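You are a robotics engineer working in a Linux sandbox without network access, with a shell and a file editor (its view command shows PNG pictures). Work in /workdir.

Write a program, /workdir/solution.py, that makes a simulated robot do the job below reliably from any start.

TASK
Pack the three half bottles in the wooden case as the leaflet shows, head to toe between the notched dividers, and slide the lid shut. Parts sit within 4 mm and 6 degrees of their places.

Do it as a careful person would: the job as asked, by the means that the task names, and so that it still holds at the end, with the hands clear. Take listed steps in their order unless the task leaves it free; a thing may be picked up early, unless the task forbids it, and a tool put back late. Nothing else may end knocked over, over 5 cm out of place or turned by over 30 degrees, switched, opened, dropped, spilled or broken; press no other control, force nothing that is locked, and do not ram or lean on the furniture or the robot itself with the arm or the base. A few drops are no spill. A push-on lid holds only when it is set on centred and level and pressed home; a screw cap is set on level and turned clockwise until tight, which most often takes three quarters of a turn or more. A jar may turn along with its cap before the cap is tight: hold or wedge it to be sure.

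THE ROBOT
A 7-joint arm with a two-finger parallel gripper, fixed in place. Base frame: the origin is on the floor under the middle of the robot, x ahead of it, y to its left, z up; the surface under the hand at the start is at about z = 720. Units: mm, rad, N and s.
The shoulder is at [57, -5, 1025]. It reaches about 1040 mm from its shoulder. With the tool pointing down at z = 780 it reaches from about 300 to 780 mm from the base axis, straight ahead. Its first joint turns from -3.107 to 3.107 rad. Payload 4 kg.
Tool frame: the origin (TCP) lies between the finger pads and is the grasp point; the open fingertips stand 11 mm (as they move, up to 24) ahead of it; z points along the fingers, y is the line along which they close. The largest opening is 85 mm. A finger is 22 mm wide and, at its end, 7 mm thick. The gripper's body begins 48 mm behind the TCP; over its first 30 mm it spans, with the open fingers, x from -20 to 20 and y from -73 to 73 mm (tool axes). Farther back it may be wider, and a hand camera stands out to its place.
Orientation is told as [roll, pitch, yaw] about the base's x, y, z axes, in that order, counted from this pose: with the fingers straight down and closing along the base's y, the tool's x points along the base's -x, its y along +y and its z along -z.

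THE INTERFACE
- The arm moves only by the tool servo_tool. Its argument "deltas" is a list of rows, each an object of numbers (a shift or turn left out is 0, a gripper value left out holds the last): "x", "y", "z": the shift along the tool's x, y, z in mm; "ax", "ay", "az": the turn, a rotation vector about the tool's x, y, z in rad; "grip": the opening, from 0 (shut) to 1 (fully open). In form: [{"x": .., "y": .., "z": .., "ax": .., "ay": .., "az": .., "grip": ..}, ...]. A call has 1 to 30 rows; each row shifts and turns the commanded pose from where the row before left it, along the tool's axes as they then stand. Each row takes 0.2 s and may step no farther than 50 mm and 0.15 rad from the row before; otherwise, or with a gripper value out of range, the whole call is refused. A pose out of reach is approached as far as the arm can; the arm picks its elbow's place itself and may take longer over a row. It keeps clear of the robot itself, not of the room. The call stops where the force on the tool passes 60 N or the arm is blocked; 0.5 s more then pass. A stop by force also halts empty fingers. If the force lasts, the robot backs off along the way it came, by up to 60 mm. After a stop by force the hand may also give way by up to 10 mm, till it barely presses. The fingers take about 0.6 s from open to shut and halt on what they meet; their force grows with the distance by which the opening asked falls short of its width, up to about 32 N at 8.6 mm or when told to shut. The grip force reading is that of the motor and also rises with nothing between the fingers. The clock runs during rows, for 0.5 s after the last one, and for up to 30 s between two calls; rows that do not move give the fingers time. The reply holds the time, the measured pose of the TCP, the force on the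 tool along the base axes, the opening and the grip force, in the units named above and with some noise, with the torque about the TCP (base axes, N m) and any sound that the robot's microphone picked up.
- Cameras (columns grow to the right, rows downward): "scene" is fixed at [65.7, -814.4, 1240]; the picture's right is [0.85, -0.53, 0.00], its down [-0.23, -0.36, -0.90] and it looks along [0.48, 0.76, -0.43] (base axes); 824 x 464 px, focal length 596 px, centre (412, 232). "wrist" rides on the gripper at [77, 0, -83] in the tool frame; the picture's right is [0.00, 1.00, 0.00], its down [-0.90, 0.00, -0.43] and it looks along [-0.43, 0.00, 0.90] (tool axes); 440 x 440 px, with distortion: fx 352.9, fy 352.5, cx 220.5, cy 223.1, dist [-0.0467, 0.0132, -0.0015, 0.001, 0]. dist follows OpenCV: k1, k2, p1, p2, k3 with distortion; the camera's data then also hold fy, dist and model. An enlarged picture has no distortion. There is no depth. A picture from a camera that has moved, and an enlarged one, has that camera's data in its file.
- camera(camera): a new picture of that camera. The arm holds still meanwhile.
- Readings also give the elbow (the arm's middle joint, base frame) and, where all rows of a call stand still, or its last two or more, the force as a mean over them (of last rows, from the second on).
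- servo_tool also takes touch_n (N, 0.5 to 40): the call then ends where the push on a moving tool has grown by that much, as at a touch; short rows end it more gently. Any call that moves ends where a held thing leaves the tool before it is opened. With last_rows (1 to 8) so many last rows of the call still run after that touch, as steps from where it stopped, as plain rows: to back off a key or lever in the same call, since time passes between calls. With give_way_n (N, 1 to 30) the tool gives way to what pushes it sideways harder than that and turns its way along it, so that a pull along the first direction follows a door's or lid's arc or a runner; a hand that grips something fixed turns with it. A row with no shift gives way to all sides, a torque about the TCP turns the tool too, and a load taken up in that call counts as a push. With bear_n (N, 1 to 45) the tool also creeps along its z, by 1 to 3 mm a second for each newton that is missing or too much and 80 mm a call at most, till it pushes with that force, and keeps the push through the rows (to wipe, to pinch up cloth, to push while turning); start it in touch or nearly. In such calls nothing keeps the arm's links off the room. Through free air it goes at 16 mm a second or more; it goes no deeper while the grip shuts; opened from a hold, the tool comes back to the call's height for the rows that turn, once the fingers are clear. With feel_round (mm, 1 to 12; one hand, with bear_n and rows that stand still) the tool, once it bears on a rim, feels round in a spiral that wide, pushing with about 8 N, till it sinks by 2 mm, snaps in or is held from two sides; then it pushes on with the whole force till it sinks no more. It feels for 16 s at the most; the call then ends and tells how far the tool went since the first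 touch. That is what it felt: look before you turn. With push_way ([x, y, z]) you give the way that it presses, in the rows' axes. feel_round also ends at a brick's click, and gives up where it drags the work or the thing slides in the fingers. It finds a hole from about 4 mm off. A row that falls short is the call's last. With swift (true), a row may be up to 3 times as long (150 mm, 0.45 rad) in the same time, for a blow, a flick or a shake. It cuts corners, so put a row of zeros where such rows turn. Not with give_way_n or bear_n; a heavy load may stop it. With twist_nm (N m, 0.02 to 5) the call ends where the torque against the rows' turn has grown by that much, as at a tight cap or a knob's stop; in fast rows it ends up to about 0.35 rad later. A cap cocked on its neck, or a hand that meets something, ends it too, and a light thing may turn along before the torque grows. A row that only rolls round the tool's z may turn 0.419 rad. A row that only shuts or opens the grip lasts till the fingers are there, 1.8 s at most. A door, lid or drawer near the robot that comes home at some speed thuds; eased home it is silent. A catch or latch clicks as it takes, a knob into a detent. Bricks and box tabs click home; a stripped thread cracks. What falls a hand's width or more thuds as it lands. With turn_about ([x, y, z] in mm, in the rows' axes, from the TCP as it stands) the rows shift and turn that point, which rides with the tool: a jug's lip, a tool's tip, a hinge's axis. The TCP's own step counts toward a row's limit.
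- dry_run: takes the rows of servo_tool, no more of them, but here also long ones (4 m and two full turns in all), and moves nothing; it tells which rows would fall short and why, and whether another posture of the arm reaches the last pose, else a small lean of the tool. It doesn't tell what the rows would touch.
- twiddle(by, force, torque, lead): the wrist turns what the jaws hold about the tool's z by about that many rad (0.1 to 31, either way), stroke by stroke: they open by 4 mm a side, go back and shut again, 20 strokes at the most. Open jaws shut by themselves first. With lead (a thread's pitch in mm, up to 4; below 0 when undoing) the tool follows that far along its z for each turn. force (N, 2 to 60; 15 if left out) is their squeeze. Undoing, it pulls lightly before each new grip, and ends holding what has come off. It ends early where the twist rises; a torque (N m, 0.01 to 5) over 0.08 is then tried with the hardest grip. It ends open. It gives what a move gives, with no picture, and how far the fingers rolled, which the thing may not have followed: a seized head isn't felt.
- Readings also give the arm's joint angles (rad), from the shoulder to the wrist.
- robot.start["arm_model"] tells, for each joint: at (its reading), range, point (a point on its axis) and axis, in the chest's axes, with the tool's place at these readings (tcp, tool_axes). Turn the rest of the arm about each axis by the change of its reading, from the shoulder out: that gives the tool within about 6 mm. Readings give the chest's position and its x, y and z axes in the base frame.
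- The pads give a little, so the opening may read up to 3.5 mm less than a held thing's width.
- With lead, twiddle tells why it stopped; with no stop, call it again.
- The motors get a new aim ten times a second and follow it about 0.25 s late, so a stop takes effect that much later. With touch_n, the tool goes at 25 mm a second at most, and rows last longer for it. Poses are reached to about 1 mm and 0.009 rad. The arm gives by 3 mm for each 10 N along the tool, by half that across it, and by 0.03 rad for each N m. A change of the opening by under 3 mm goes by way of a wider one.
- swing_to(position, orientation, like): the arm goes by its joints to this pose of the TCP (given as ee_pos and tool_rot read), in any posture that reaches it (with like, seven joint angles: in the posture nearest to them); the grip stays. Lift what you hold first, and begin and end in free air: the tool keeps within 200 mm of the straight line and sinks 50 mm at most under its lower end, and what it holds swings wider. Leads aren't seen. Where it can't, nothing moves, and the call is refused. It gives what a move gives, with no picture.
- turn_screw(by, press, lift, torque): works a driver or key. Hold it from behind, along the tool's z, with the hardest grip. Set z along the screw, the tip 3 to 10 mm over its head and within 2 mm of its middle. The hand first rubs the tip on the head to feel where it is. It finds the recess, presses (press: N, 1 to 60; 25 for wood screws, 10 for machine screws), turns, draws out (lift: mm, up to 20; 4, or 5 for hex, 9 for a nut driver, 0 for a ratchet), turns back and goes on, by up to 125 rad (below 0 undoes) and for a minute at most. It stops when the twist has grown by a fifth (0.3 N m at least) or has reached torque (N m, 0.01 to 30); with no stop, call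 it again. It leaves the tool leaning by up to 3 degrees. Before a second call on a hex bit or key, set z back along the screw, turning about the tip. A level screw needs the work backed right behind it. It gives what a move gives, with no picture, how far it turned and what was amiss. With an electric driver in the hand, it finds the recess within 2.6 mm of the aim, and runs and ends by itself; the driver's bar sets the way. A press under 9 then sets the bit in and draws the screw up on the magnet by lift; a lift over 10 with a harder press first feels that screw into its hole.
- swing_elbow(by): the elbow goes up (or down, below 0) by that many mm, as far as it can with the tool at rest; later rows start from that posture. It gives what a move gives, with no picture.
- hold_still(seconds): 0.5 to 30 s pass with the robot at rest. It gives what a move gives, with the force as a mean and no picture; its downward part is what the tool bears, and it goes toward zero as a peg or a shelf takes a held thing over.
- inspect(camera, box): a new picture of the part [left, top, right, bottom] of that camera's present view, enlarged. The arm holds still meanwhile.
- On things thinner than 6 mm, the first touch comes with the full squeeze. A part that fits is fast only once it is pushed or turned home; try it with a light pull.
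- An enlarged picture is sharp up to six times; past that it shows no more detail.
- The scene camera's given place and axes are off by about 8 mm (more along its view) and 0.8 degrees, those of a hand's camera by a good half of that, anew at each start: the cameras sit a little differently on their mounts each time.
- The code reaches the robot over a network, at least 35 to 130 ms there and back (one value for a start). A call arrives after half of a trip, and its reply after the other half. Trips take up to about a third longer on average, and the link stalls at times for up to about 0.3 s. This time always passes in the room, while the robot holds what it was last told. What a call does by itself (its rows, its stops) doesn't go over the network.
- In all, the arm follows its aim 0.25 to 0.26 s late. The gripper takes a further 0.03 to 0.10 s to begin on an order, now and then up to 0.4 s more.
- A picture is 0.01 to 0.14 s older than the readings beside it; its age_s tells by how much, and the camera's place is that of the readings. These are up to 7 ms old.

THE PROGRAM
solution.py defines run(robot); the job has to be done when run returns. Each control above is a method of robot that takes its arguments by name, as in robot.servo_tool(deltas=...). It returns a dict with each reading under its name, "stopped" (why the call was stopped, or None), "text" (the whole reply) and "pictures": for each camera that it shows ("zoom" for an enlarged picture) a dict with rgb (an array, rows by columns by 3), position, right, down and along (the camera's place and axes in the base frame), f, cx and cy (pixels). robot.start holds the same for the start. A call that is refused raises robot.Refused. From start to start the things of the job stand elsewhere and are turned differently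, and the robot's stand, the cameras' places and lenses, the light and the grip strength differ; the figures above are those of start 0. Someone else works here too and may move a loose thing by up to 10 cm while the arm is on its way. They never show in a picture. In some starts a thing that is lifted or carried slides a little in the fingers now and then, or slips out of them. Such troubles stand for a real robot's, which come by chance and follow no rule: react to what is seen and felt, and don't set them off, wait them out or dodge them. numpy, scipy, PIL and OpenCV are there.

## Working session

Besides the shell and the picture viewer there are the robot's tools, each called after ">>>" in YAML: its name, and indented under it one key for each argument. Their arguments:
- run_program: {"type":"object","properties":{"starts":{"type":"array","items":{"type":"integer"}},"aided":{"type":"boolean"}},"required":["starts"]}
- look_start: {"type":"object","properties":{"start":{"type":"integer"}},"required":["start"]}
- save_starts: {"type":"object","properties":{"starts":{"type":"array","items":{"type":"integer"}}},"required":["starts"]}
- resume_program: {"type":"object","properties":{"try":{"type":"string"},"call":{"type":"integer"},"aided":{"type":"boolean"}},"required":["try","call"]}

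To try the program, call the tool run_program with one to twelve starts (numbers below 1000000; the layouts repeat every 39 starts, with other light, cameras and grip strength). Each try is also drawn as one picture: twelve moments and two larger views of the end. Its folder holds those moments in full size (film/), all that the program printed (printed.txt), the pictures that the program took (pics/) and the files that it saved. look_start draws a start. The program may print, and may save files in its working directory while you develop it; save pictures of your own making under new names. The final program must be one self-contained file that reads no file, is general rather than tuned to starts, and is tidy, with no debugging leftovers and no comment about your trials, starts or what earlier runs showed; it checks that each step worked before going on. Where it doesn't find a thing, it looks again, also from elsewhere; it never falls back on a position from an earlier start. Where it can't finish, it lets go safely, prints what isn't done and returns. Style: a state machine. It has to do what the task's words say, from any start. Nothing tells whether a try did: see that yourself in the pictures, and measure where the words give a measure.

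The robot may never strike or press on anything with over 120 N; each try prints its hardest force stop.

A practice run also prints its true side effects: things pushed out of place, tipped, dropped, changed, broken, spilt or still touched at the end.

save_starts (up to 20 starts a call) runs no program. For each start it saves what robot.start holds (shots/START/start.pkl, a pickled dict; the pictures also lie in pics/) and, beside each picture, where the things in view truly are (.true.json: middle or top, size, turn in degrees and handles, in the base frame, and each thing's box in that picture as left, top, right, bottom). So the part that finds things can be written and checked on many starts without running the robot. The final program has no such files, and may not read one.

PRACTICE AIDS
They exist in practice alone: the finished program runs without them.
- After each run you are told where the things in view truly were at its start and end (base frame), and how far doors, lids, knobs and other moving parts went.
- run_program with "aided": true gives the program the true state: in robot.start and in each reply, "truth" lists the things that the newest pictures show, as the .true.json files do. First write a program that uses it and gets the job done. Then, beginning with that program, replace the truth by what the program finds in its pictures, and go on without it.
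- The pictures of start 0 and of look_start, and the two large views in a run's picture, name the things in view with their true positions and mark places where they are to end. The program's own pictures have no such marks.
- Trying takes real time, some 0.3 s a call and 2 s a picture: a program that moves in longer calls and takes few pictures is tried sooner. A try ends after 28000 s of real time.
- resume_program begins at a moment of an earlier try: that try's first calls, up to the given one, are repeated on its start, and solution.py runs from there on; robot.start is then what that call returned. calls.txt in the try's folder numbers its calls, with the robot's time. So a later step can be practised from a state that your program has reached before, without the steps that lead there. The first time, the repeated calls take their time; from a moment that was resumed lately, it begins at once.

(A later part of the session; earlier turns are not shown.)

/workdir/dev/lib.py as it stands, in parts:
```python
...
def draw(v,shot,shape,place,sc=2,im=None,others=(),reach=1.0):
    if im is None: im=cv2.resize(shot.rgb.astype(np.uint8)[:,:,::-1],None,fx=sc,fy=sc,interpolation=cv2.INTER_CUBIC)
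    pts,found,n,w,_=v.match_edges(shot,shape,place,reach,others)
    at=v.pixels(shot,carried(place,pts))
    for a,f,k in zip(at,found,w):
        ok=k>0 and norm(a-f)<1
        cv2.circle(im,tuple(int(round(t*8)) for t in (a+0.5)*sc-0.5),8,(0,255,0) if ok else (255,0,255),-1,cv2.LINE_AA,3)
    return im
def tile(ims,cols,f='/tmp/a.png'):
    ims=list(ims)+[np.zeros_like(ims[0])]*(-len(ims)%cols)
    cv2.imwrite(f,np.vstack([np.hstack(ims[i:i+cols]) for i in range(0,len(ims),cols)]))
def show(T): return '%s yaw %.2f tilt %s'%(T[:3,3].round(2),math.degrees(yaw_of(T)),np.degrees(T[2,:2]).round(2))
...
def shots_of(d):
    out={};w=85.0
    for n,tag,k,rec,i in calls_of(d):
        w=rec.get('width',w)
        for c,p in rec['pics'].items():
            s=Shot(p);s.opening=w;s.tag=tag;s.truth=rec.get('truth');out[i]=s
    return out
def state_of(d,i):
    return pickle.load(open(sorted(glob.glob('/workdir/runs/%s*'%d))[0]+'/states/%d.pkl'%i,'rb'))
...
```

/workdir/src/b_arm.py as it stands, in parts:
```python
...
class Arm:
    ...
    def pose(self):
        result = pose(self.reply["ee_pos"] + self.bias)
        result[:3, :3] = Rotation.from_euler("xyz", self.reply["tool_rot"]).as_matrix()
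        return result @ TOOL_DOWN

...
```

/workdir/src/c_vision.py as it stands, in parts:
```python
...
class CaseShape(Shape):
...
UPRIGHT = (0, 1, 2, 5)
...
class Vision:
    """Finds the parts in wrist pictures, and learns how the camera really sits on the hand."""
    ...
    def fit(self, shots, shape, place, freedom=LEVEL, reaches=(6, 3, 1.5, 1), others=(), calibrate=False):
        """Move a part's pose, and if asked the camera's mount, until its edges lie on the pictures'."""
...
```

View /workdir/start0/pics/000_scene.png

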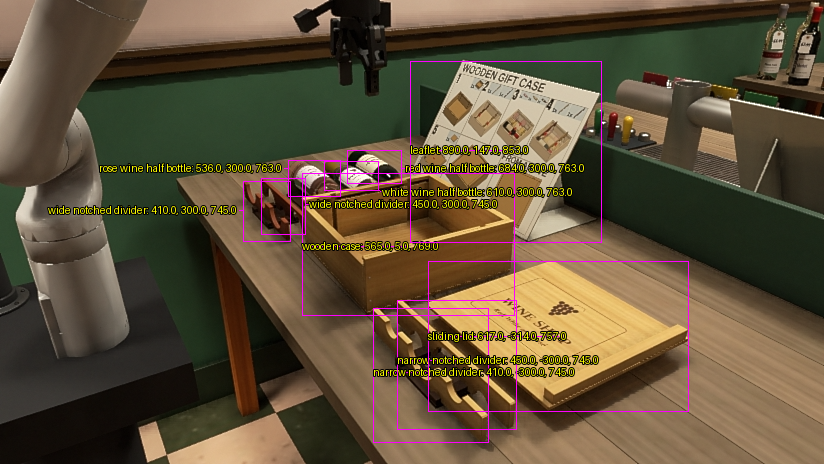

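```bash
cd /workdir && head -60 runs/017_start47/dbg.txt | cut -c1-150 | grep -v "send\|picture"; grep -v "send\|picture\|settle" runs/017_start47/dbg.txt | sed -n '58,100p' | cut -c1-170
```

```text
== SURVEY  call 0 t 0.0 real 0 cpu 1
    fit case [698.   -2.6 714.8] yaw -3.38 tilt [0. 0.] share 0.55/577 wk 0.51 d [-1.2  0.7 -5.2] [ 0.   0.  -0.9]
    fit case [ 693.4 -289.2  708. ] yaw -0.48 tilt [0. 0.] share 0.23/486 wk 0.14 d [ -0.8  -3.4 -12. ] [ 0.   0.  -0.5]
    fit case [ 659.2 -289.2  708.4] yaw -0.23 tilt [0. 0.] share 0.30/558 wk 0.26 d [ -2.5  -3.4 -11.6] [ 0.   0.  -0.2]
    calibrated [691.7  -5.3 717.7] yaw -3.29 tilt [0. 0.] 0.5272883541039965 [1.08 8.06 1.18] [ 0.004   0.0028 -0.0016]
    calibrated [692.2  -0.2 723.7] yaw 86.66 tilt [0. 0.] 0.5253743760399334 [-5.88  0.52 -8.29] [-0.0105  0.0087 -0.0003]
    calibrated [694.5   4.6 725.3] yaw 176.76 tilt [0. 0.] 0.5073529411764706 [ -7.46  -3.71 -10.31] [-0.011   0.0019 -0.0049]
    calibrated [696.1   2.  724.9] yaw -93.28 tilt [0. 0.] 0.671727533853098 [-7.74 -3.08 -9.42] [-0.0096  0.003  -0.0037]
    fit lower dark divider [517.7 307.7 745. ] yaw 90.03 tilt [0. 0.] share 0.77/252 wk 0.36 d [-1.7  0.4  0. ] [0. 0. 0.]
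    fit lower dark divider [556.3 309.3 745. ] yaw 90.04 tilt [0. 0.] share 0.48/250 wk 0.15 d [-0.1  1.8  0. ] [0. 0. 0.]
    fit lower dark divider [ 518.  -292.4  745. ] yaw 90.26 tilt [0. 0.] share 0.37/187 wk 0.16 d [-1.8  2.6  0. ] [0.  0.  0.3]
    fit lower dark divider [ 557.5 -293.4  745. ] yaw 90.25 tilt [0. 0.] share 0.52/182 wk 0.19 d [-2.9  0.7  0. ] [0.  0.  0.3]
    fit lower dark divider [557.8 392.2 745. ] yaw 89.75 tilt [0. 0.] share 0.40/193 wk 0.09 d [-2.2  0.4  0. ] [ 0.   0.  -0.3]
    fit lower dark divider [522.  218.9 745. ] yaw 92.20 tilt [0. 0.] share 0.29/280 wk 0.27 d [-0.5 -1.4  0. ] [0.  0.  2.2]
    fit lower pale divider [ 517.6 -292.3  745. ] yaw 89.98 tilt [0. 0.] share 0.77/195 wk 0.53 d [0.8 0.6 0. ] [ 0.  0. -0.]
    fit lower pale divider [ 557.9 -293.2  745. ] yaw 89.92 tilt [0. 0.] share 0.60/193 wk 0.18 d [-0.1  0.3  0. ] [ 0.   0.  -0.1]
    fit lower pale divider [ 557.6 -222.4  745. ] yaw 89.82 tilt [0. 0.] share 0.44/179 wk 0.15 d [-1.8  0.5  0. ] [ 0.   0.  -0.2]
    fit lower pale divider [ 558.2 -133.5  745. ] yaw 89.67 tilt [0. 0.] share 0.51/142 wk 0.14 d [ 2.1 -0.1  0. ] [ 0.   0.  -0.3]
    fit lower pale divider [ 558.2 -153.9  745. ] yaw 90.06 tilt [0. 0.] share 0.44/147 wk 0.03 d [-0.9 -0.1  0. ] [0.  0.  0.1]
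    fit lower pale divider [ 557.5 -167.5  745. ] yaw 90.49 tilt [0. 0.] share 0.41/151 wk 0.00 d [8.1 0.6 0. ] [0.  0.  0.5]
    fit rose bottle [795.2 308.7 763. ] yaw -89.87 tilt [0. 0.] share 0.63/275 wk 0.34 d [-1.7 -0.4  0. ] [0.  0.  0.1]
    fit rose bottle [645.5 307.8 763. ] yaw -90.05 tilt [0. 0.] share 0.68/278 wk 0.44 d [-0.8 -0.1  0. ] [ 0.   0.  -0.1]
    fit rose bottle [720.5 309.  763. ] yaw 90.13 tilt [0. 0.] share 0.57/253 wk 0.28 d [2.  0.2 0. ] [0.  0.  0.1]
    fit rose bottle [720.5 321.  763. ] yaw 90.18 tilt [0. 0.] share 0.54/249 wk 0.28 d [-1.   0.2  0. ] [0.  0.  0.2]
    fit rose bottle [536.8 158.5 763. ] yaw 87.78 tilt [0. 0.] share 0.40/280 wk 0.18 d [-3.4 -1.3  0. ] [0.  0.  0.3]
    fit rose bottle [536.2 130.3 763. ] yaw 87.52 tilt [0. 0.] share 0.48/254 wk 0.26 d [ 0.8 -0.5  0. ] [0. 0. 0.]
    fit red bottle [795.2 308.7 763. ] yaw -89.87 tilt [0. 0.] share 0.63/275 wk 0.34 d [-1.7 -0.4  0. ] [0.  0.  0.1]
    fit red bottle [645.3 307.5 763. ] yaw -90.37 tilt [0. 0.] share 0.71/202 wk 0.54 d [-0.6 -0.3  0. ] [ 0.   0.  -0.4]
    fit red bottle [720.5 309.  763. ] yaw 90.13 tilt [0. 0.] share 0.57/253 wk 0.28 d [2.  0.2 0. ] [0.  0.  0.1]
    fit red bottle [720.5 321.  763. ] yaw 90.18 tilt [0. 0.] share 0.54/249 wk 0.28 d [-1.   0.2  0. ] [0.  0.  0.2]
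    fit red bottle [536.8 158.5 763. ] yaw 87.78 tilt [0. 0.] share 0.40/280 wk 0.18 d [-3.4 -1.3  0. ] [0.  0.  0.3]
    fit red bottle [536.2 130.3 763. ] yaw 87.52 tilt [0. 0.] share 0.48/254 wk 0.26 d [ 0.8 -0.5  0. ] [0. 0. 0.]
    fit white bottle [795.  307.4 763. ] yaw -89.74 tilt [0. 0.] share 0.65/173 wk 0.40 d [-0.5 -0.7  0. ] [0.  0.  0.3]
    fit white bottle [645.3 307.5 763. ] yaw -90.37 tilt [0. 0.] share 0.71/202 wk 0.54 d [-0.6 -0.3  0. ] [ 0.   0.  -0.4]
    fit white bottle [720.5 309.  763. ] yaw 90.13 tilt [0. 0.] share 0.57/253 wk 0.28 d [2.  0.2 0. ] [0.  0.  0.1]
    fit white bottle [720.5 321.  763. ] yaw 90.18 tilt [0. 0.] share 0.54/249 wk 0.28 d [-1.   0.2  0. ] [0.  0.  0.2]
    fit white bottle [536.8 158.5 763. ] yaw 87.78 tilt [0. 0.] share 0.40/280 wk 0.18 d [-3.4 -1.3  0. ] [0.  0.  0.3]
    fit white bottle [536.2 130.3 763. ] yaw 87.52 tilt [0. 0.] share 0.48/254 wk 0.26 d [ 0.8 -0.5  0. ] [0. 0. 0.]
    fit upper dark divider [558.2 309.2 745. ] yaw 90.01 tilt [0. 0.] share 0.98/229 wk 0.59 d [-0.2 -0.   0. ] [0. 0. 0.]
    fit upper dark divider [520.2 307.  745. ] yaw 91.43 tilt [0. 0.] share 0.45/231 wk 0.45 d [0.  0.5 0. ] [0.  0.  1.4]
    fit upper dark divider [ 558.2 -293.1  745. ] yaw 89.97 tilt [0. 0.] share 0.92/179 wk 0.58 d [-0.1 -0.1  0. ] [ 0.  0. -0.]
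    fit upper dark divider [ 521.4 -292.2  745. ] yaw 91.93 tilt [0. 0.] share 0.54/181 wk 0.46 d [-1.7 -0.7  0. ] [0.  0.  1.9]
    fit upper dark divider [558.2 337.  745. ] yaw 90.00 tilt [0. 0.] share 0.88/215 wk 0.00 d [5.1 0.2 0. ] [0.  0.  2.5]
    fit upper dark divider [558.2 279.5 745. ] yaw 90.03 tilt [0. 0.] share 0.84/243 wk 0.00 d [ 0. -0.  0.] [0.  0.  2.5]
== FIND lower dark divider call 16 t 34.7 real 198 cpu 33
    fit lower dark divider [519.3 308.3 745. ] yaw 90.11 tilt [0. 0.] share 0.84/140 wk 0.54 d [ 0.6 -1.6  0. ] [0.  0.  0.1]
== PICK lower dark divider call 18 t 67.5 real 210 cpu 33
    plan 2.65 [23.5 -0.  29.5] z [-0.    0.25 -0.97] [ 0.25 -0.01 -0.97] rest 12.0
    fit lower dark divider [519.2 308.6 745. ] yaw 89.94 tilt [0. 0.] share 0.28/140 wk 0.12 d [0.2 0.1 0. ] [ 0.   0.  -0.2]
!! it has moved
== RECOVER lower dark divider call 21 t 73.7 real 216 cpu 33
== FIND lower dark divider call 25 t 79.7 real 220 cpu 33
    fit lower dark divider [519.4 308.3 745. ] yaw 90.05 tilt [0. 0.] share 0.81/140 wk 0.54 d [-0.  -0.1  0. ] [ 0.   0.  -0.1]
== PICK lower dark divider call 27 t 84.1 real 223 cpu 34
    plan 2.65 [23.5 -0.  29.5] z [-0.    0.25 -0.97] [ 0.25 -0.01 -0.97] rest 12.0
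    fit lower dark divider [519.3 307.  745. ] yaw 89.99 tilt [0. 0.] share 0.29/140 wk 0.04 d [-1.3  0.1  0. ] [ 0.   0.  -0.1]
!! it has moved
== RECOVER lower dark divider call 30 t 90.7 real 230 cpu 34
== FIND lower dark divider call 34 t 96.7 real 234 cpu 34
    fit lower dark divider [519.5 308.3 745. ] yaw 90.11 tilt [0. 0.] share 0.81/140 wk 0.53 d [ 0.1 -0.1  0. ] [0.  0.  0.1]
== PICK lower dark divider call 36 t 100.9 real 239 cpu 34
    plan 2.65 [23.5 -0.  29.5] z [-0.    0.25 -0.97] [ 0.25 -0.01 -0.97] rest 12.0
    fit lower dark divider [519.1 310.3 745. ] yaw 89.96 tilt [0. 0.] share 0.25/140 wk 0.05 d [1.9 0.4 0. ] [ 0.   0.  -0.2]
!! it has moved
== RECOVER lower dark divider call 39 t 107.2 real 244 cpu 35
== FIND lower dark divider call 43 t 113.3 real 248 cpu 35
    fit lower dark divider [519.3 308.3 745. ] yaw 90.07 tilt [0. 0.] share 0.81/140 wk 0.54 d [-0.   0.2  0. ] [ 0.  0. -0.]
== PICK lower dark divider call 45 t 117.7 real 252 cpu 35
    plan 2.65 [23.5 -0.  29.5] z [-0.    0.25 -0.97] [ 0.25 -0.01 -0.97] rest 12.0
    fit lower dark divider [518.8 310.  745. ] yaw 90.11 tilt [0. 0.] share 0.31/140 wk 0.17 d [1.7 0.5 0. ] [0. 0. 0.]
!! it has moved
== RECOVER lower dark divider call 48 t 124.0 real 257 cpu 35
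```

```bash
cd /workdir && cat > /tmp/t.py <<'E'
exec(open('/workdir/dev/lib.py').read())
for run in ('017_start47','017_start68','017_start42'):
    S=shots_of(run);ids=sorted(S)
    tr={}
    for i in ids[:8]:
        for t in S[i].truth or []: tr[(t['name'],t['tilt'])]=t
    print(run)
    for t in tr.values(): print('   ',t['name'],t['centre'],t.get('turn'),t['tilt'])
    st=sorted(int(f.split('/')[-1][:-4]) for f in glob.glob('/workdir/runs/%s/states/*'%run))
    n,d,ps,m=state_of(run,st[1])
    for p in ps: print('  ->',p['name'],show(p['pose']) if p['pose'] is not None else None)
E
python3 /tmp/t.py
```

```text
017_start47
    wooden case [687.0, -6.0, 769.0] None 0
    wide notched divider [510.0, 300.0, 745.0] None 0
    wide notched divider [550.0, 300.0, 745.0] None 180
    narrow notched divider [510.0, -300.0, 745.0] None 0
    narrow notched divider [550.0, -300.0, 745.0] None 180
    red wine half bottle [784.0, 300.0, 763.0] None 90
    white wine half bottle [710.0, 300.0, 763.0] None 90
    rose wine half bottle [636.0, 300.0, 763.0] None 90
    sliding lid [717.0, -314.0, 757.0] None 0
    leaflet [955.0, 99.0, 853.0] None 0
  -> lower dark divider [517.72 307.71 745.  ] yaw 90.03 tilt [0. 0.]
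  -> lower pale divider [ 517.57 -292.28  745.  ] yaw 89.98 tilt [0. 0.]
  -> rose bottle [645.54 307.8  763.  ] yaw -90.05 tilt [0. 0.]
  -> red bottle [795.24 308.67 763.  ] yaw -89.87 tilt [0. 0.]
  -> white bottle None
  -> upper dark divider [558.2  309.23 745.  ] yaw 90.01 tilt [0. 0.]
  -> upper pale divider [ 558.25 -293.15  745.  ] yaw 89.97 tilt [0. 0.]
  -> lid [ 724.67 -306.47  746.  ] yaw -89.95 tilt [0. 0.]
017_start68
    wooden case [555.0, 13.0, 769.0] None 0
    wide notched divider [410.0, 300.0, 745.0] None 0
    wide notched divider [450.0, 300.0, 745.0] None 180
    narrow notched divider [410.0, -300.0, 745.0] None 0
    narrow notched divider [450.0, -300.0, 745.0] None 180
    red wine half bottle [684.0, 300.0, 763.0] None 90
    white wine half bottle [610.0, 300.0, 763.0] None 90
    rose wine half bottle [536.0, 300.0, 763.0] None 90
    sliding lid [617.0, -314.0, 757.0] None 0
    leaflet [860.0, 58.0, 853.0] None 0
  -> lower dark divider None
  -> lower pale divider [ 410.17 -298.99  745.  ] yaw 90.01 tilt [0. 0.]
  -> rose bottle [536.26 300.62 763.  ] yaw -89.91 tilt [0. 0.]
  -> red bottle [684.74 301.14 763.  ] yaw -89.98 tilt [0. 0.]
  -> white bottle [610.52 301.14 763.  ] yaw 89.88 tilt [0. 0.]
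  -> upper dark divider [450.2  301.52 745.  ] yaw 89.94 tilt [0. 0.]
  -> upper pale divider [ 450.17 -298.53  745.  ] yaw 89.96 tilt [0. 0.]
  -> lid [ 617.19 -312.12  746.  ] yaw -89.99 tilt [0. 0.]
017_start42
    wooden case [555.0, -2.0, 769.0] None 0
    wide notched divider [460.0, 300.0, 745.0] None 0
    wide notched divider [500.0, 300.0, 745.0] None 180
    narrow notched divider [460.0, -300.0, 745.0] None 0
    narrow notched divider [500.0, -300.0, 745.0] None 180
    red wine half bottle [734.0, 300.0, 763.0] None 90
    white wine half bottle [660.0, 300.0, 763.0] None 90
    rose wine half bottle [586.0, 300.0, 763.0] None 90
    sliding lid [667.0, -314.0, 757.0] None 0
  -> lower dark divider [461.18 299.38 745.  ] yaw 90.02 tilt [0. 0.]
  -> lower pale divider [ 461.07 -300.31  745.  ] yaw 90.02 tilt [0. 0.]
  -> rose bottle [586.98 299.56 763.  ] yaw -89.96 tilt [0. 0.]
  -> red bottle [735.32 299.73 763.  ] yaw -89.92 tilt [0. 0.]
  -> white bottle None
  -> upper dark divider [500.94 299.45 745.  ] yaw 89.96 tilt [0. 0.]
  -> upper pale divider [ 500.87 -299.84  745.  ] yaw 89.96 tilt [0. 0.]
  -> lid [ 667.95 -313.54  746.  ] yaw -90.00 tilt [0. 0.]
```

```bash
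cd /workdir && for r in runs/017*; do echo $r $(grep calibrated $r/dbg.txt | awk '{print}' | sed 's/.*tilt \[0. 0.\] //' | sort -r | head -1); done; cat > /tmp/t.py <<'E'
exec(open('/workdir/dev/lib.py').read())
run='017_start47'
S=shots_of(run);ids=sorted(S)[:8]
n,d,ps,m=state_of(run,16)
v=Vision();v.mount=m
tile([draw(v,S[i],CaseShape(),d['case'],1) for i in ids],4)
E
python3 /tmp/t.py
```

```text
runs/017_start39 0.9652911685306594 [-1.51 -2.58 -2.78] [ 0.0028 0.0029 -0.0069]
runs/017_start40 0.9812749003984064 [ 5.07 3.26 -4.39] [0.0017 0.0027 0.0088]
runs/017_start41 0.9587418300653595 [-7.02 1.58 -5.03] [-0.0103 0.0055 -0.0017]
runs/017_start42 0.9589314194577353 [-3.23 -0.15 -5.68] [0.0037 0.0002 0.0057]
runs/017_start44 0.9566575556423272 [-3.95 3.05 6.47] [0.0087 0.0058 0.0003]
runs/017_start47 0.671727533853098 [-7.74 -3.08 -9.42] [-0.0096 0.003 -0.0037]
runs/017_start49 0.9750791139240507 [-3.16 0.1 -5.59] [ 0.002 0.0036 -0.0025]
runs/017_start51 0.9654757125652349 [0.65 0.68 3.49] [ 0.0034 0.0003 -0.0026]
runs/017_start58 0.9677786201667931 [ 1.48 -0.7 -1.06] [ 0.0089 -0.0068 0.0042]
runs/017_start59 0.9754230459307011 [0.26 3.21 0.08] [0.0033 0.0167 0.0049]
runs/017_start65 0.9378856437679967 [-1.19 2.55 -0.8 ] [-0.0045 -0.0069 0.0009]
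runs/017_start68 0.9788101059494703 [5.29 3.61 1.8 ] [-0.0078 -0.008 -0.0017]
```

View /tmp/a.png

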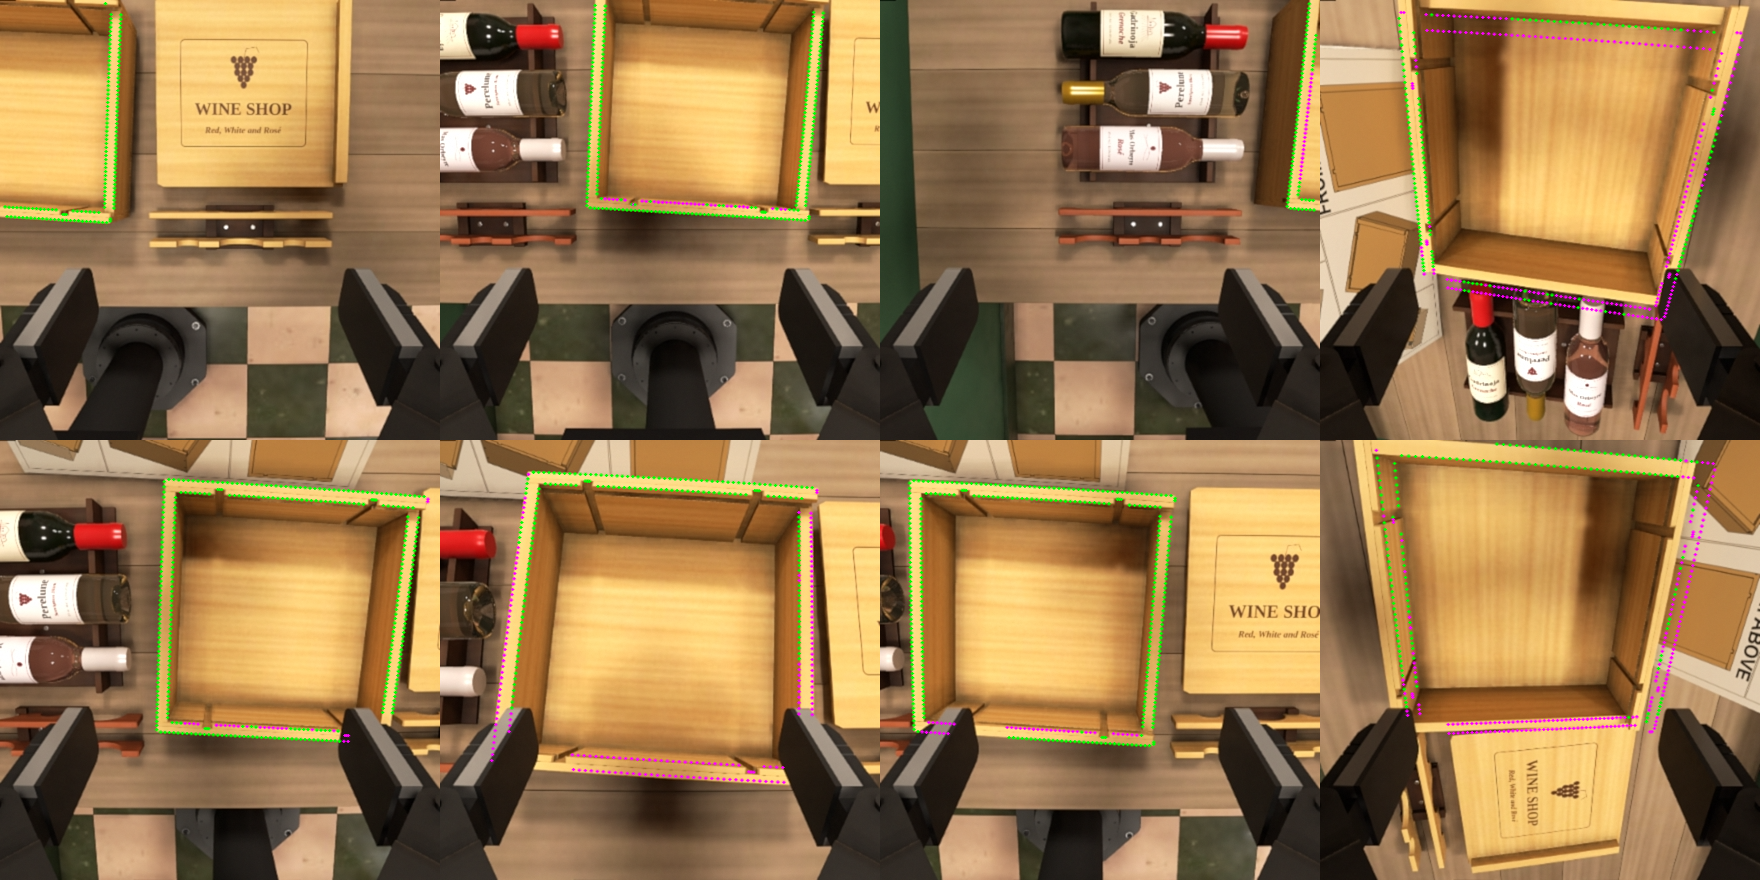

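```bash
cd /workdir && cat > /tmp/t.py <<'E'
exec(open('/workdir/dev/lib.py').read())
import time
rng=np.random.default_rng(0)
cs=CaseShape()
for run in ['017_start47','017_start41','017_start40','017_start59','017_start39','017_start65']:
    S=shots_of(run);ids=sorted(S)[:8];shots=[S[i] for i in ids]
    st=sorted(int(f.split('/')[-1][:-4]) for f in glob.glob('/workdir/runs/%s/states/*'%run))
    n,d,ps,m=state_of(run,st[1])
    tr=[t for t in S[ids[1]].truth if 'case' in t['name']][0]['centre']
    base=[s.told.copy() for s in shots]
    for k in range(4):
        P=np.eye(4) if k==0 else pose(rng.normal(size=3)*4,rng.normal(size=3)*0.008)
        for s,b in zip(shots,base): s.told=b@P
        v=Vision();f0=v.fit(shots[:3],cs,d['case'],UPRIGHT,(10,6,3,2,1))
        out=[]
        for reaches in [(10,7,4,3,2,1.5,1,1),(24,18,12,8,5,3,2,1.5,1,1),(30,30,20,20,12,8,5,3,2,1.5,1,1)]:
            v=Vision();t=time.time();f=v.fit(shots,cs,f0.pose,UPRIGHT,reaches,calibrate=True)
            out.append('%.2f %s %.1fs'%(f.share,(f.pose[:3,3]-np.r_[tr[:2],720]).round(1),time.time()-t))
        print(run,k,' | '.join(out))
E
python3 /tmp/t.py
```

```text
017_start47 0 0.93 [ 1.  -0.1  0.4] 0.8s | 0.93 [ 1.  -0.1  0.4] 1.2s | 0.93 [ 1.  -0.1  0.4] 1.5s
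017_start47 1 0.93 [ 1.  -0.1  0.4] 0.7s | 0.93 [ 1.  -0.1  0.4] 1.0s | 0.93 [ 1.  -0.1  0.4] 1.4s
017_start47 2 0.93 [ 1.  -0.1  0.4] 0.7s | 0.93 [ 1.  -0.1  0.4] 1.0s | 0.93 [ 1.  -0.1  0.4] 1.4s
017_start47 3 0.67 [9.1 8.  4.9] 0.7s | 0.93 [ 1.  -0.1  0.4] 1.1s | 0.93 [ 1.  -0.1  0.4] 1.7s
017_start41 0 0.96 [-0.6  0.8  0.3] 0.7s | 0.96 [-0.6  0.8  0.3] 1.1s | 0.96 [-0.6  0.8  0.3] 1.5s
017_start41 1 0.96 [-0.6  0.8  0.3] 0.7s | 0.96 [-0.6  0.8  0.3] 1.0s | 0.96 [-0.6  0.8  0.3] 1.5s
017_start41 2 0.96 [-0.6  0.8  0.3] 0.7s | 0.96 [-0.6  0.8  0.3] 1.3s | 0.96 [-0.6  0.8  0.3] 1.8s
017_start41 3 0.96 [-0.6  0.8  0.3] 0.9s | 0.96 [-0.6  0.8  0.3] 1.1s | 0.96 [-0.6  0.8  0.3] 1.5s
017_start40 0 0.98 [ 0.9 -0.3 -0.2] 0.7s | 0.98 [ 0.9 -0.3 -0.2] 1.2s | 0.98 [ 0.9 -0.3 -0.2] 1.6s
017_start40 1 0.43 [ 9.5 -9.  -2.9] 0.8s | 0.98 [ 0.9 -0.3 -0.2] 1.0s | 0.98 [ 0.9 -0.3 -0.2] 1.6s
017_start40 2 0.98 [ 0.9 -0.3 -0.2] 0.7s | 0.98 [ 0.9 -0.3 -0.2] 1.1s | 0.98 [ 0.9 -0.3 -0.2] 1.7s
017_start40 3 0.98 [ 0.9 -0.3 -0.2] 0.8s | 0.98 [ 0.9 -0.3 -0.2] 1.1s | 0.98 [ 0.9 -0.3 -0.2] 1.6s
017_start59 0 0.98 [1.6 0.4 0.4] 0.7s | 0.98 [1.6 0.4 0.4] 1.1s | 0.98 [1.6 0.4 0.4] 1.8s
017_start59 1 0.45 [ 1.1  0.1 -0.3] 0.8s | 0.98 [1.6 0.4 0.4] 1.1s | 0.98 [1.6 0.4 0.4] 1.6s
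017_start59 2 0.98 [1.6 0.4 0.4] 0.8s | 0.98 [1.6 0.4 0.4] 1.2s | 0.98 [1.6 0.4 0.4] 1.6s
017_start59 3 0.39 [  5.5   0.9 -24.8] 0.7s | 0.98 [1.6 0.4 0.4] 1.2s | 0.98 [1.6 0.4 0.4] 1.6s
017_start39 0 0.97 [-0.7  0.2  0.6] 0.8s | 0.97 [-0.7  0.2  0.6] 1.2s | 0.97 [-0.7  0.2  0.6] 1.7s
017_start39 1 0.97 [-0.7  0.2  0.6] 0.8s | 0.97 [-0.7  0.2  0.6] 1.3s | 0.97 [-0.7  0.2  0.6] 1.7s
017_start39 2 0.50 [  6.4   0.5 -31.2] 0.7s | 0.97 [-0.7  0.2  0.6] 1.0s | 0.97 [-0.7  0.2  0.6] 1.3s
017_start39 3 0.97 [-0.7  0.2  0.6] 0.5s | 0.97 [-0.7  0.2  0.6] 0.9s | 0.97 [-0.7  0.2  0.6] 1.6s
017_start65 0 0.94 [-0.4 -0.1  0. ] 0.8s | 0.94 [-0.4 -0.1  0. ] 1.1s | 0.94 [-0.4 -0.1  0. ] 1.4s
017_start65 1 0.94 [-0.4 -0.1  0. ] 0.5s | 0.94 [-0.4 -0.1  0. ] 0.9s | 0.94 [-0.4 -0.1  0. ] 0.9s
017_start65 2 0.69 [ 7.  -9.2  4.7] 0.4s | 0.94 [-0.4 -0.1  0. ] 0.7s | 0.94 [-0.4 -0.1  0. ] 0.9s
017_start65 3 0.94 [-0.4 -0.1  0. ] 0.4s | 0.94 [-0.4 -0.1  0. ] 0.6s | 0.94 [-0.4 -0.1  0. ] 0.9s
```

```bash
cd /workdir && ls pics | head; ls runs | head -20; ls runs/00[1-4]*/ | head -60
```

```text
003_start1
004_start0
005_start0
006_start12
006_start15
006_start2
006_start26
007_start0
008_start15
009_start15
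010_start15
011_start15
012_start15
013_start15
014_start12
014_start15
014_start2
014_start26
015_start12
015_start15
runs/003_start1/:
pics

runs/004_start0/:
bott.pkl
bott.png
bott_z.pkl
bott_z.png
calls.txt
case.pkl
case.png
case2.pkl
case2.png
case2_z.pkl
case2_z.png
case_z.pkl
case_z.png
film
film.png
leaf.pkl
leaf.png
leaf2.pkl
leaf2.png
leaf2_0.pkl
leaf2_0.png
leaf2_1.pkl
leaf2_1.png
leaf2_2.pkl
leaf2_2.png
leaf2_3.pkl
leaf2_3.png
leaf_a.pkl
leaf_a.png
lid.pkl
lid.png
lid_z.pkl
lid_z.png
nar.pkl
nar.png
nar_z.pkl
nar_z.png
pics
printed.txt
sc1.pkl
sc1.png
sc2.pkl
sc2.png
solution.py
wide.pkl
wide.png
wide_z.pkl
wide_z.png
```

```bash
cd /workdir && cat > /tmp/t.py <<'E'
exec(open('/workdir/dev/lib.py').read())
S=shots_of('017_start59')
for t in S[132].truth: print(t)
S=shots_of('017_start68')
for t in S[242].truth: print(t)
E
python3 /tmp/t.py; cat runs/017_start51/printed.txt | head -20; ls runs/017_start51
```

```text
{'name': 'wooden case', 'centre': [635.0, 149.0, 769.0], 'size': [274.0, 270.0, 98.0], 'yaw': -83.0, 'tilt': 0, 'foot_top_z': [720.0, 817.0]}
{'name': 'wide notched divider', 'centre': [627.0, 229.0, 745.0], 'size': [254.0, 8.0, 38.0], 'yaw': -173.0, 'tilt': 0, 'foot_top_z': [726.0, 764.0]}
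{'name': 'wide notched divider', 'centre': [497.0, 450.0, 745.0], 'size': [254.0, 8.0, 38.0], 'yaw': -90.0, 'tilt': 168, 'foot_top_z': [726.0, 765.0]}
{'name': 'narrow notched divider', 'centre': [644.0, 69.0, 745.0], 'size': [254.0, 8.0, 38.0], 'yaw': -173.0, 'tilt': 0, 'foot_top_z': [726.0, 764.0]}
{'name': 'narrow notched divider', 'centre': [500.0, -150.0, 745.0], 'size': [254.0, 8.0, 38.0], 'yaw': -90.0, 'tilt': 180, 'foot_top_z': [726.0, 764.0]}
{'name': 'red wine half bottle', 'centre': [734.0, 450.0, 763.0], 'size': [60.0, 60.0, 240.0], 'yaw': 180.0, 'tilt': 90, 'foot_top_z': [733.0, 793.0]}
{'name': 'white wine half bottle', 'centre': [660.0, 450.0, 763.0], 'size': [60.0, 60.0, 240.0], 'yaw': 0.0, 'tilt': 90, 'foot_top_z': [733.0, 793.0]}
{'name': 'rose wine half bottle', 'centre': [586.0, 386.0, 791.0], 'size': [60.0, 60.0, 240.0], 'yaw': -157.0, 'tilt': 70, 'foot_top_z': [712.0, 870.0]}
{'name': 'sliding lid', 'centre': [667.0, -164.0, 757.0], 'size': [261.0, 254.0, 22.0], 'yaw': -90.0, 'tilt': 0, 'foot_top_z': [746.0, 768.0]}
{'name': 'leaflet', 'centre': [906.0, 344.0, 853.0], 'size': [420.0, 193.0, 265.0], 'yaw': -91.0, 'tilt': 0, 'foot_top_z': [720.0, 985.0]}
{'name': 'wooden case', 'centre': [555.0, 13.0, 769.0], 'size': [274.0, 270.0, 98.0], 'yaw': -178.0, 'tilt': 0, 'foot_top_z': [720.0, 817.0]}
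{'name': 'wide notched divider', 'centre': [410.0, 300.0, 745.0], 'size': [254.0, 8.0, 38.0], 'yaw': -90.0, 'tilt': 0, 'foot_top_z': [726.0, 764.0]}
{'name': 'wide notched divider', 'centre': [450.0, 300.0, 745.0], 'size': [254.0, 8.0, 38.0], 'yaw': -90.0, 'tilt': 180, 'foot_top_z': [726.0, 764.0]}
{'name': 'narrow notched divider', 'centre': [410.0, -301.0, 745.0], 'size': [254.0, 8.0, 38.0], 'yaw': -90.0, 'tilt': 0, 'foot_top_z': [726.0, 764.0]}
{'name': 'narrow notched divider', 'centre': [450.0, -300.0, 745.0], 'size': [254.0, 8.0, 38.0], 'yaw': -90.0, 'tilt': 180, 'foot_top_z': [726.0, 764.0]}
{'name': 'red wine half bottle', 'centre': [684.0, 285.0, 763.0], 'size': [60.0, 60.0, 240.0], 'yaw': -180.0, 'tilt': 90, 'foot_top_z': [725.0, 802.0]}
{'name': 'white wine half bottle', 'centre': [561.0, 233.0, 798.0], 'size': [60.0, 60.0, 240.0], 'yaw': -177.0, 'tilt': 68, 'foot_top_z': [714.0, 881.0]}
{'name': 'rose wine half bottle', 'centre': [557.0, -61.0, 756.0], 'size': [60.0, 60.0, 240.0], 'yaw': 89.0, 'tilt': 90, 'foot_top_z': [726.0, 786.0]}
{'name': 'sliding lid', 'centre': [617.0, -314.0, 757.0], 'size': [261.0, 254.0, 22.0], 'yaw': -90.0, 'tilt': 0, 'foot_top_z': [746.0, 768.0]}
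{'name': 'leaflet', 'centre': [860.0, 58.0, 853.0], 'size': [420.0, 193.0, 265.0], 'yaw': -92.0, 'tilt': 0, 'foot_top_z': [720.0, 985.0]}
calls.pkl
calls.txt
dbg.txt
film
film.png
first.pkl
pics
printed.txt
solution.py
states
```

```bash
cd /workdir && python3 - <<'E'
import cv2,numpy as np
ims=[cv2.imread('runs/004_start0/%s.png'%n) for n in ('leaf2','leaf2_0','leaf2_1','leaf2_2','leaf2_3','leaf_a')]
print([i.shape for i in ims])
ims=[cv2.resize(i,(560,560),interpolation=cv2.INTER_CUBIC) for i in ims]
cv2.imwrite('/tmp/a.png',np.vstack([np.hstack(ims[:3]),np.hstack(ims[3:])]))
E
```

```text
[(440, 440, 3), (440, 440, 3), (440, 440, 3), (440, 440, 3), (440, 440, 3), (440, 440, 3)]
```

View /tmp/a.png

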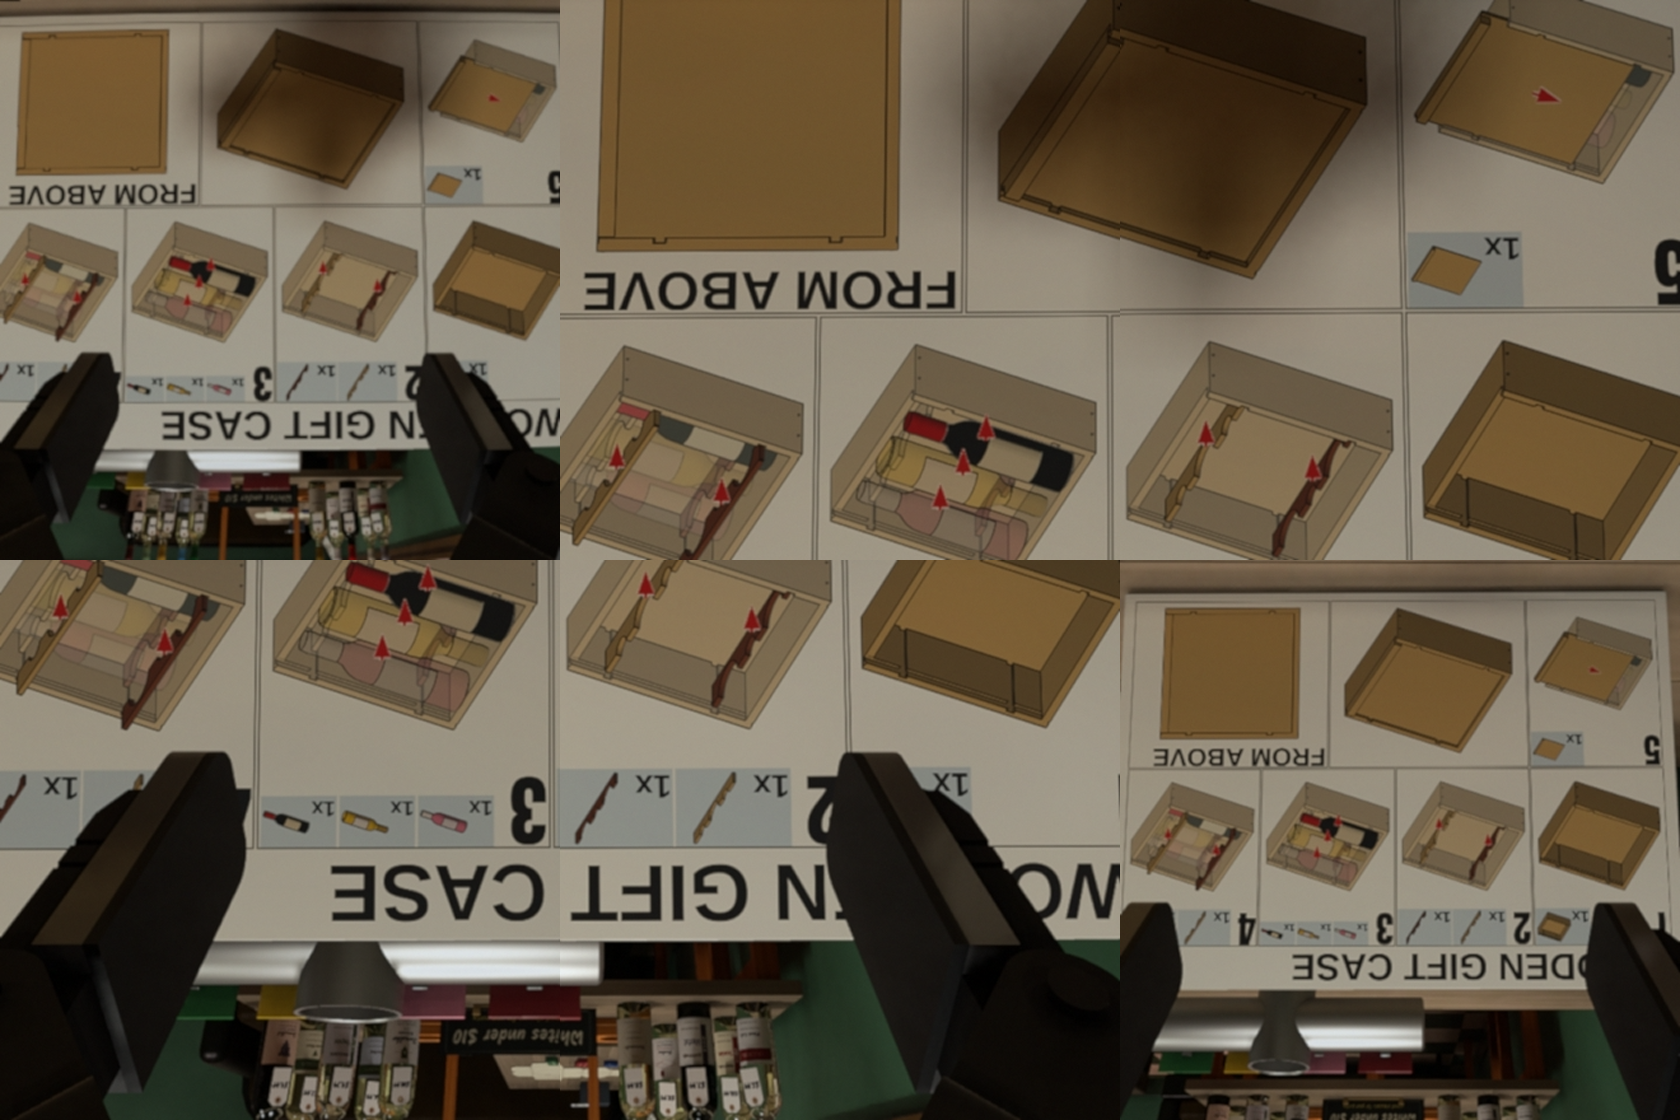

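```bash
cd /workdir && for r in 40 44 51 65 39 59; do echo "-- $r"; grep -h "pressed" runs/017_start$r/dbg.txt | tr -s ' ' | tr '\n' ';'; echo; awk '/== CHECK/{f=1;next} /^==/{f=0} f&&/fit/&&!/fit case/' runs/017_start$r/dbg.txt | sed -e 's/\[[^]]*\] yaw.*share/share/' | tr -s ' '; done
```

```text
-- 40
 pressed True -0.3; pressed False -0.3; pressed True -0.1; pressed True -0.1;
 fit lower dark divider share 0.96/140 wk 0.86 d [-0.3 -0.7 -0.3] [-0. 0.8 0.2]
 fit lower pale divider share 0.97/144 wk 0.93 d [ 0.1 -0.7 -0.6] [-0. -1.1 0.2]
 fit rose bottle share 0.81/160 wk 0.73 d [-0.3 0.2 -1.4] [-0. -2.1 -0.3]
 fit red bottle share 0.78/159 wk 0.68 d [ 1.2 -0.8 -0.4] [ 0. -1.1 0.5]
 fit white bottle share 0.87/160 wk 0.85 d [-1. -0.2 -2.6] [ 0. -2.3 0.3]
 fit upper dark divider share 0.99/134 wk 0.84 d [ 1.4 -0.1 -0.6] [-0. 2.6 0.8]
 fit upper pale divider share 0.99/134 wk 0.92 d [-0.2 0.2 -1.3] [-0. -0.6 0.1]
 fit lid share 0.42/211 wk 0.73 d [-0.4 -0. 0. ] [0. 0. 0.]
-- 44
 pressed True -0.3; pressed True -0.4; pressed True -0.5; pressed True -0.5;
 fit lower dark divider share 0.93/140 wk 0.79 d [ 0.3 -0.4 1.1] [ 0. 0.3 -0.1]
 fit lower pale divider share 0.97/144 wk 0.95 d [-0.1 -0.3 -0.5] [-0. -0.4 0.1]
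 fit rose bottle share 0.83/160 wk 0.80 d [-0. -0. -2.1] [-0. -2.2 -0.8]
 fit red bottle share 0.80/160 wk 0.74 d [-0. -0.5 -2. ] [-0. -1.8 0.8]
 fit white bottle share 0.88/160 wk 0.85 d [-1. 0.2 -1.9] [-0. -2.2 0.1]
 fit upper dark divider share 0.97/134 wk 0.93 d [ 1.5 0. -0.2] [0. 2.1 0.5]
 fit upper pale divider share 0.99/134 wk 0.93 d [-0.8 -0.1 0.1] [-0. -0.9 0.2]
 fit lid share 0.60/217 wk 0.98 d [-0.2 -0. 0. ] [0. 0. 0.]
-- 51
 pressed True -0.7; pressed True -0.8; pressed True -1.0; pressed False -1.0;
 fit lower dark divider share 0.88/140 wk 0.74 d [-0.1 -0.3 1. ] [-0. 0. -0.]
 fit lower pale divider share 0.92/144 wk 0.84 d [-0.8 0.1 1.7] [ 0. 0.9 -0.2]
 fit rose bottle share 0.82/160 wk 0.76 d [ 0.3 -0.2 0.1] [-0. -1.3 -0.1]
 fit red bottle share 0.75/160 wk 0.67 d [-0.4 0.1 0.4] [0. 0.2 0.2]
 fit white bottle share 0.84/160 wk 0.81 d [ 0.1 -0.3 -1.2] [ 0. -1.7 0. ]
 fit upper dark divider share 0.91/134 wk 0.82 d [ 1.4 -0.1 -1. ] [-0. 1.5 0.6]
 fit upper pale divider share 0.99/134 wk 0.85 d [-1.1 -0.5 -0.6] [ 0. -1.2 0.3]
 fit lid share 0.43/215 wk 0.74 d [-0.2 0. 0. ] [0. 0. 0.]
-- 65
 pressed True -0.1; pressed True -0.2; pressed True 0.0; pressed True -0.1;
 fit lower dark divider share 0.91/140 wk 0.72 d [-0.5 -0.4 1.4] [0. 0.1 0.2]
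 fit lower pale divider share 0.92/144 wk 0.77 d [-0.6 0.5 -0.3] [-0. 0. -0.]
 fit rose bottle share 0.76/160 wk 0.61 d [ -0.6 3. -11. ] [-0. -3.6 -1.4]
 fit red bottle share 0.84/160 wk 0.76 d [-0.4 0.4 -1.5] [-0. -1.3 0.1]
 fit white bottle share 0.82/160 wk 0.66 d [-0.4 -0. -2. ] [ 0. -2.3 -0.5]
 fit upper dark divider share 0.98/134 wk 0.85 d [ 1.6 0.3 -1.2] [0. 2.7 0.5]
 fit upper pale divider share 0.98/134 wk 0.92 d [ 0.8 0.3 -0.4] [ 0. 1. -0.3]
 fit lid share 0.59/213 wk 0.99 d [-0.2 0. 0. ] [0. 0. 0.]
-- 39
 pressed True -1.0; pressed False -0.9; pressed True -0.7; pressed True -0.7;
 fit lower dark divider share 0.96/140 wk 0.88 d [0.1 0.1 0.2] [ 0. -0.1 0. ]
 fit lower pale divider share 0.99/144 wk 0.95 d [-0.9 0.5 0.5] [-0. -1. 0.2]
 fit rose bottle share 0.84/160 wk 0.76 d [-0.9 -0.6 -1.3] [-0. -2. -0.5]
 fit red bottle share 0.72/160 wk 0.61 d [ 0.3 -1.2 -1. ] [ 0. -1.8 0. ]
 fit upper dark divider share 0.96/134 wk 0.73 d [ 0.8 0.6 -0.3] [0. 2.4 0.6]
 fit upper pale divider share 0.86/134 wk 0.84 d [0.3 0.2 0.5] [-0. 0.7 -0.1]
 fit lid share 0.09/210 wk 0.09 d [0.4 0. 0. ] [0. 0. 0.]
-- 59

 fit lower dark divider share 0.89/140 wk 0.71 d [ 0.6 -0.4 1. ] [-0. 0. 0.1]
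 fit lower pale divider share 0.92/144 wk 0.84 d [-0.7 -0.1 1.4] [ 0. 0.5 -0.1]
```

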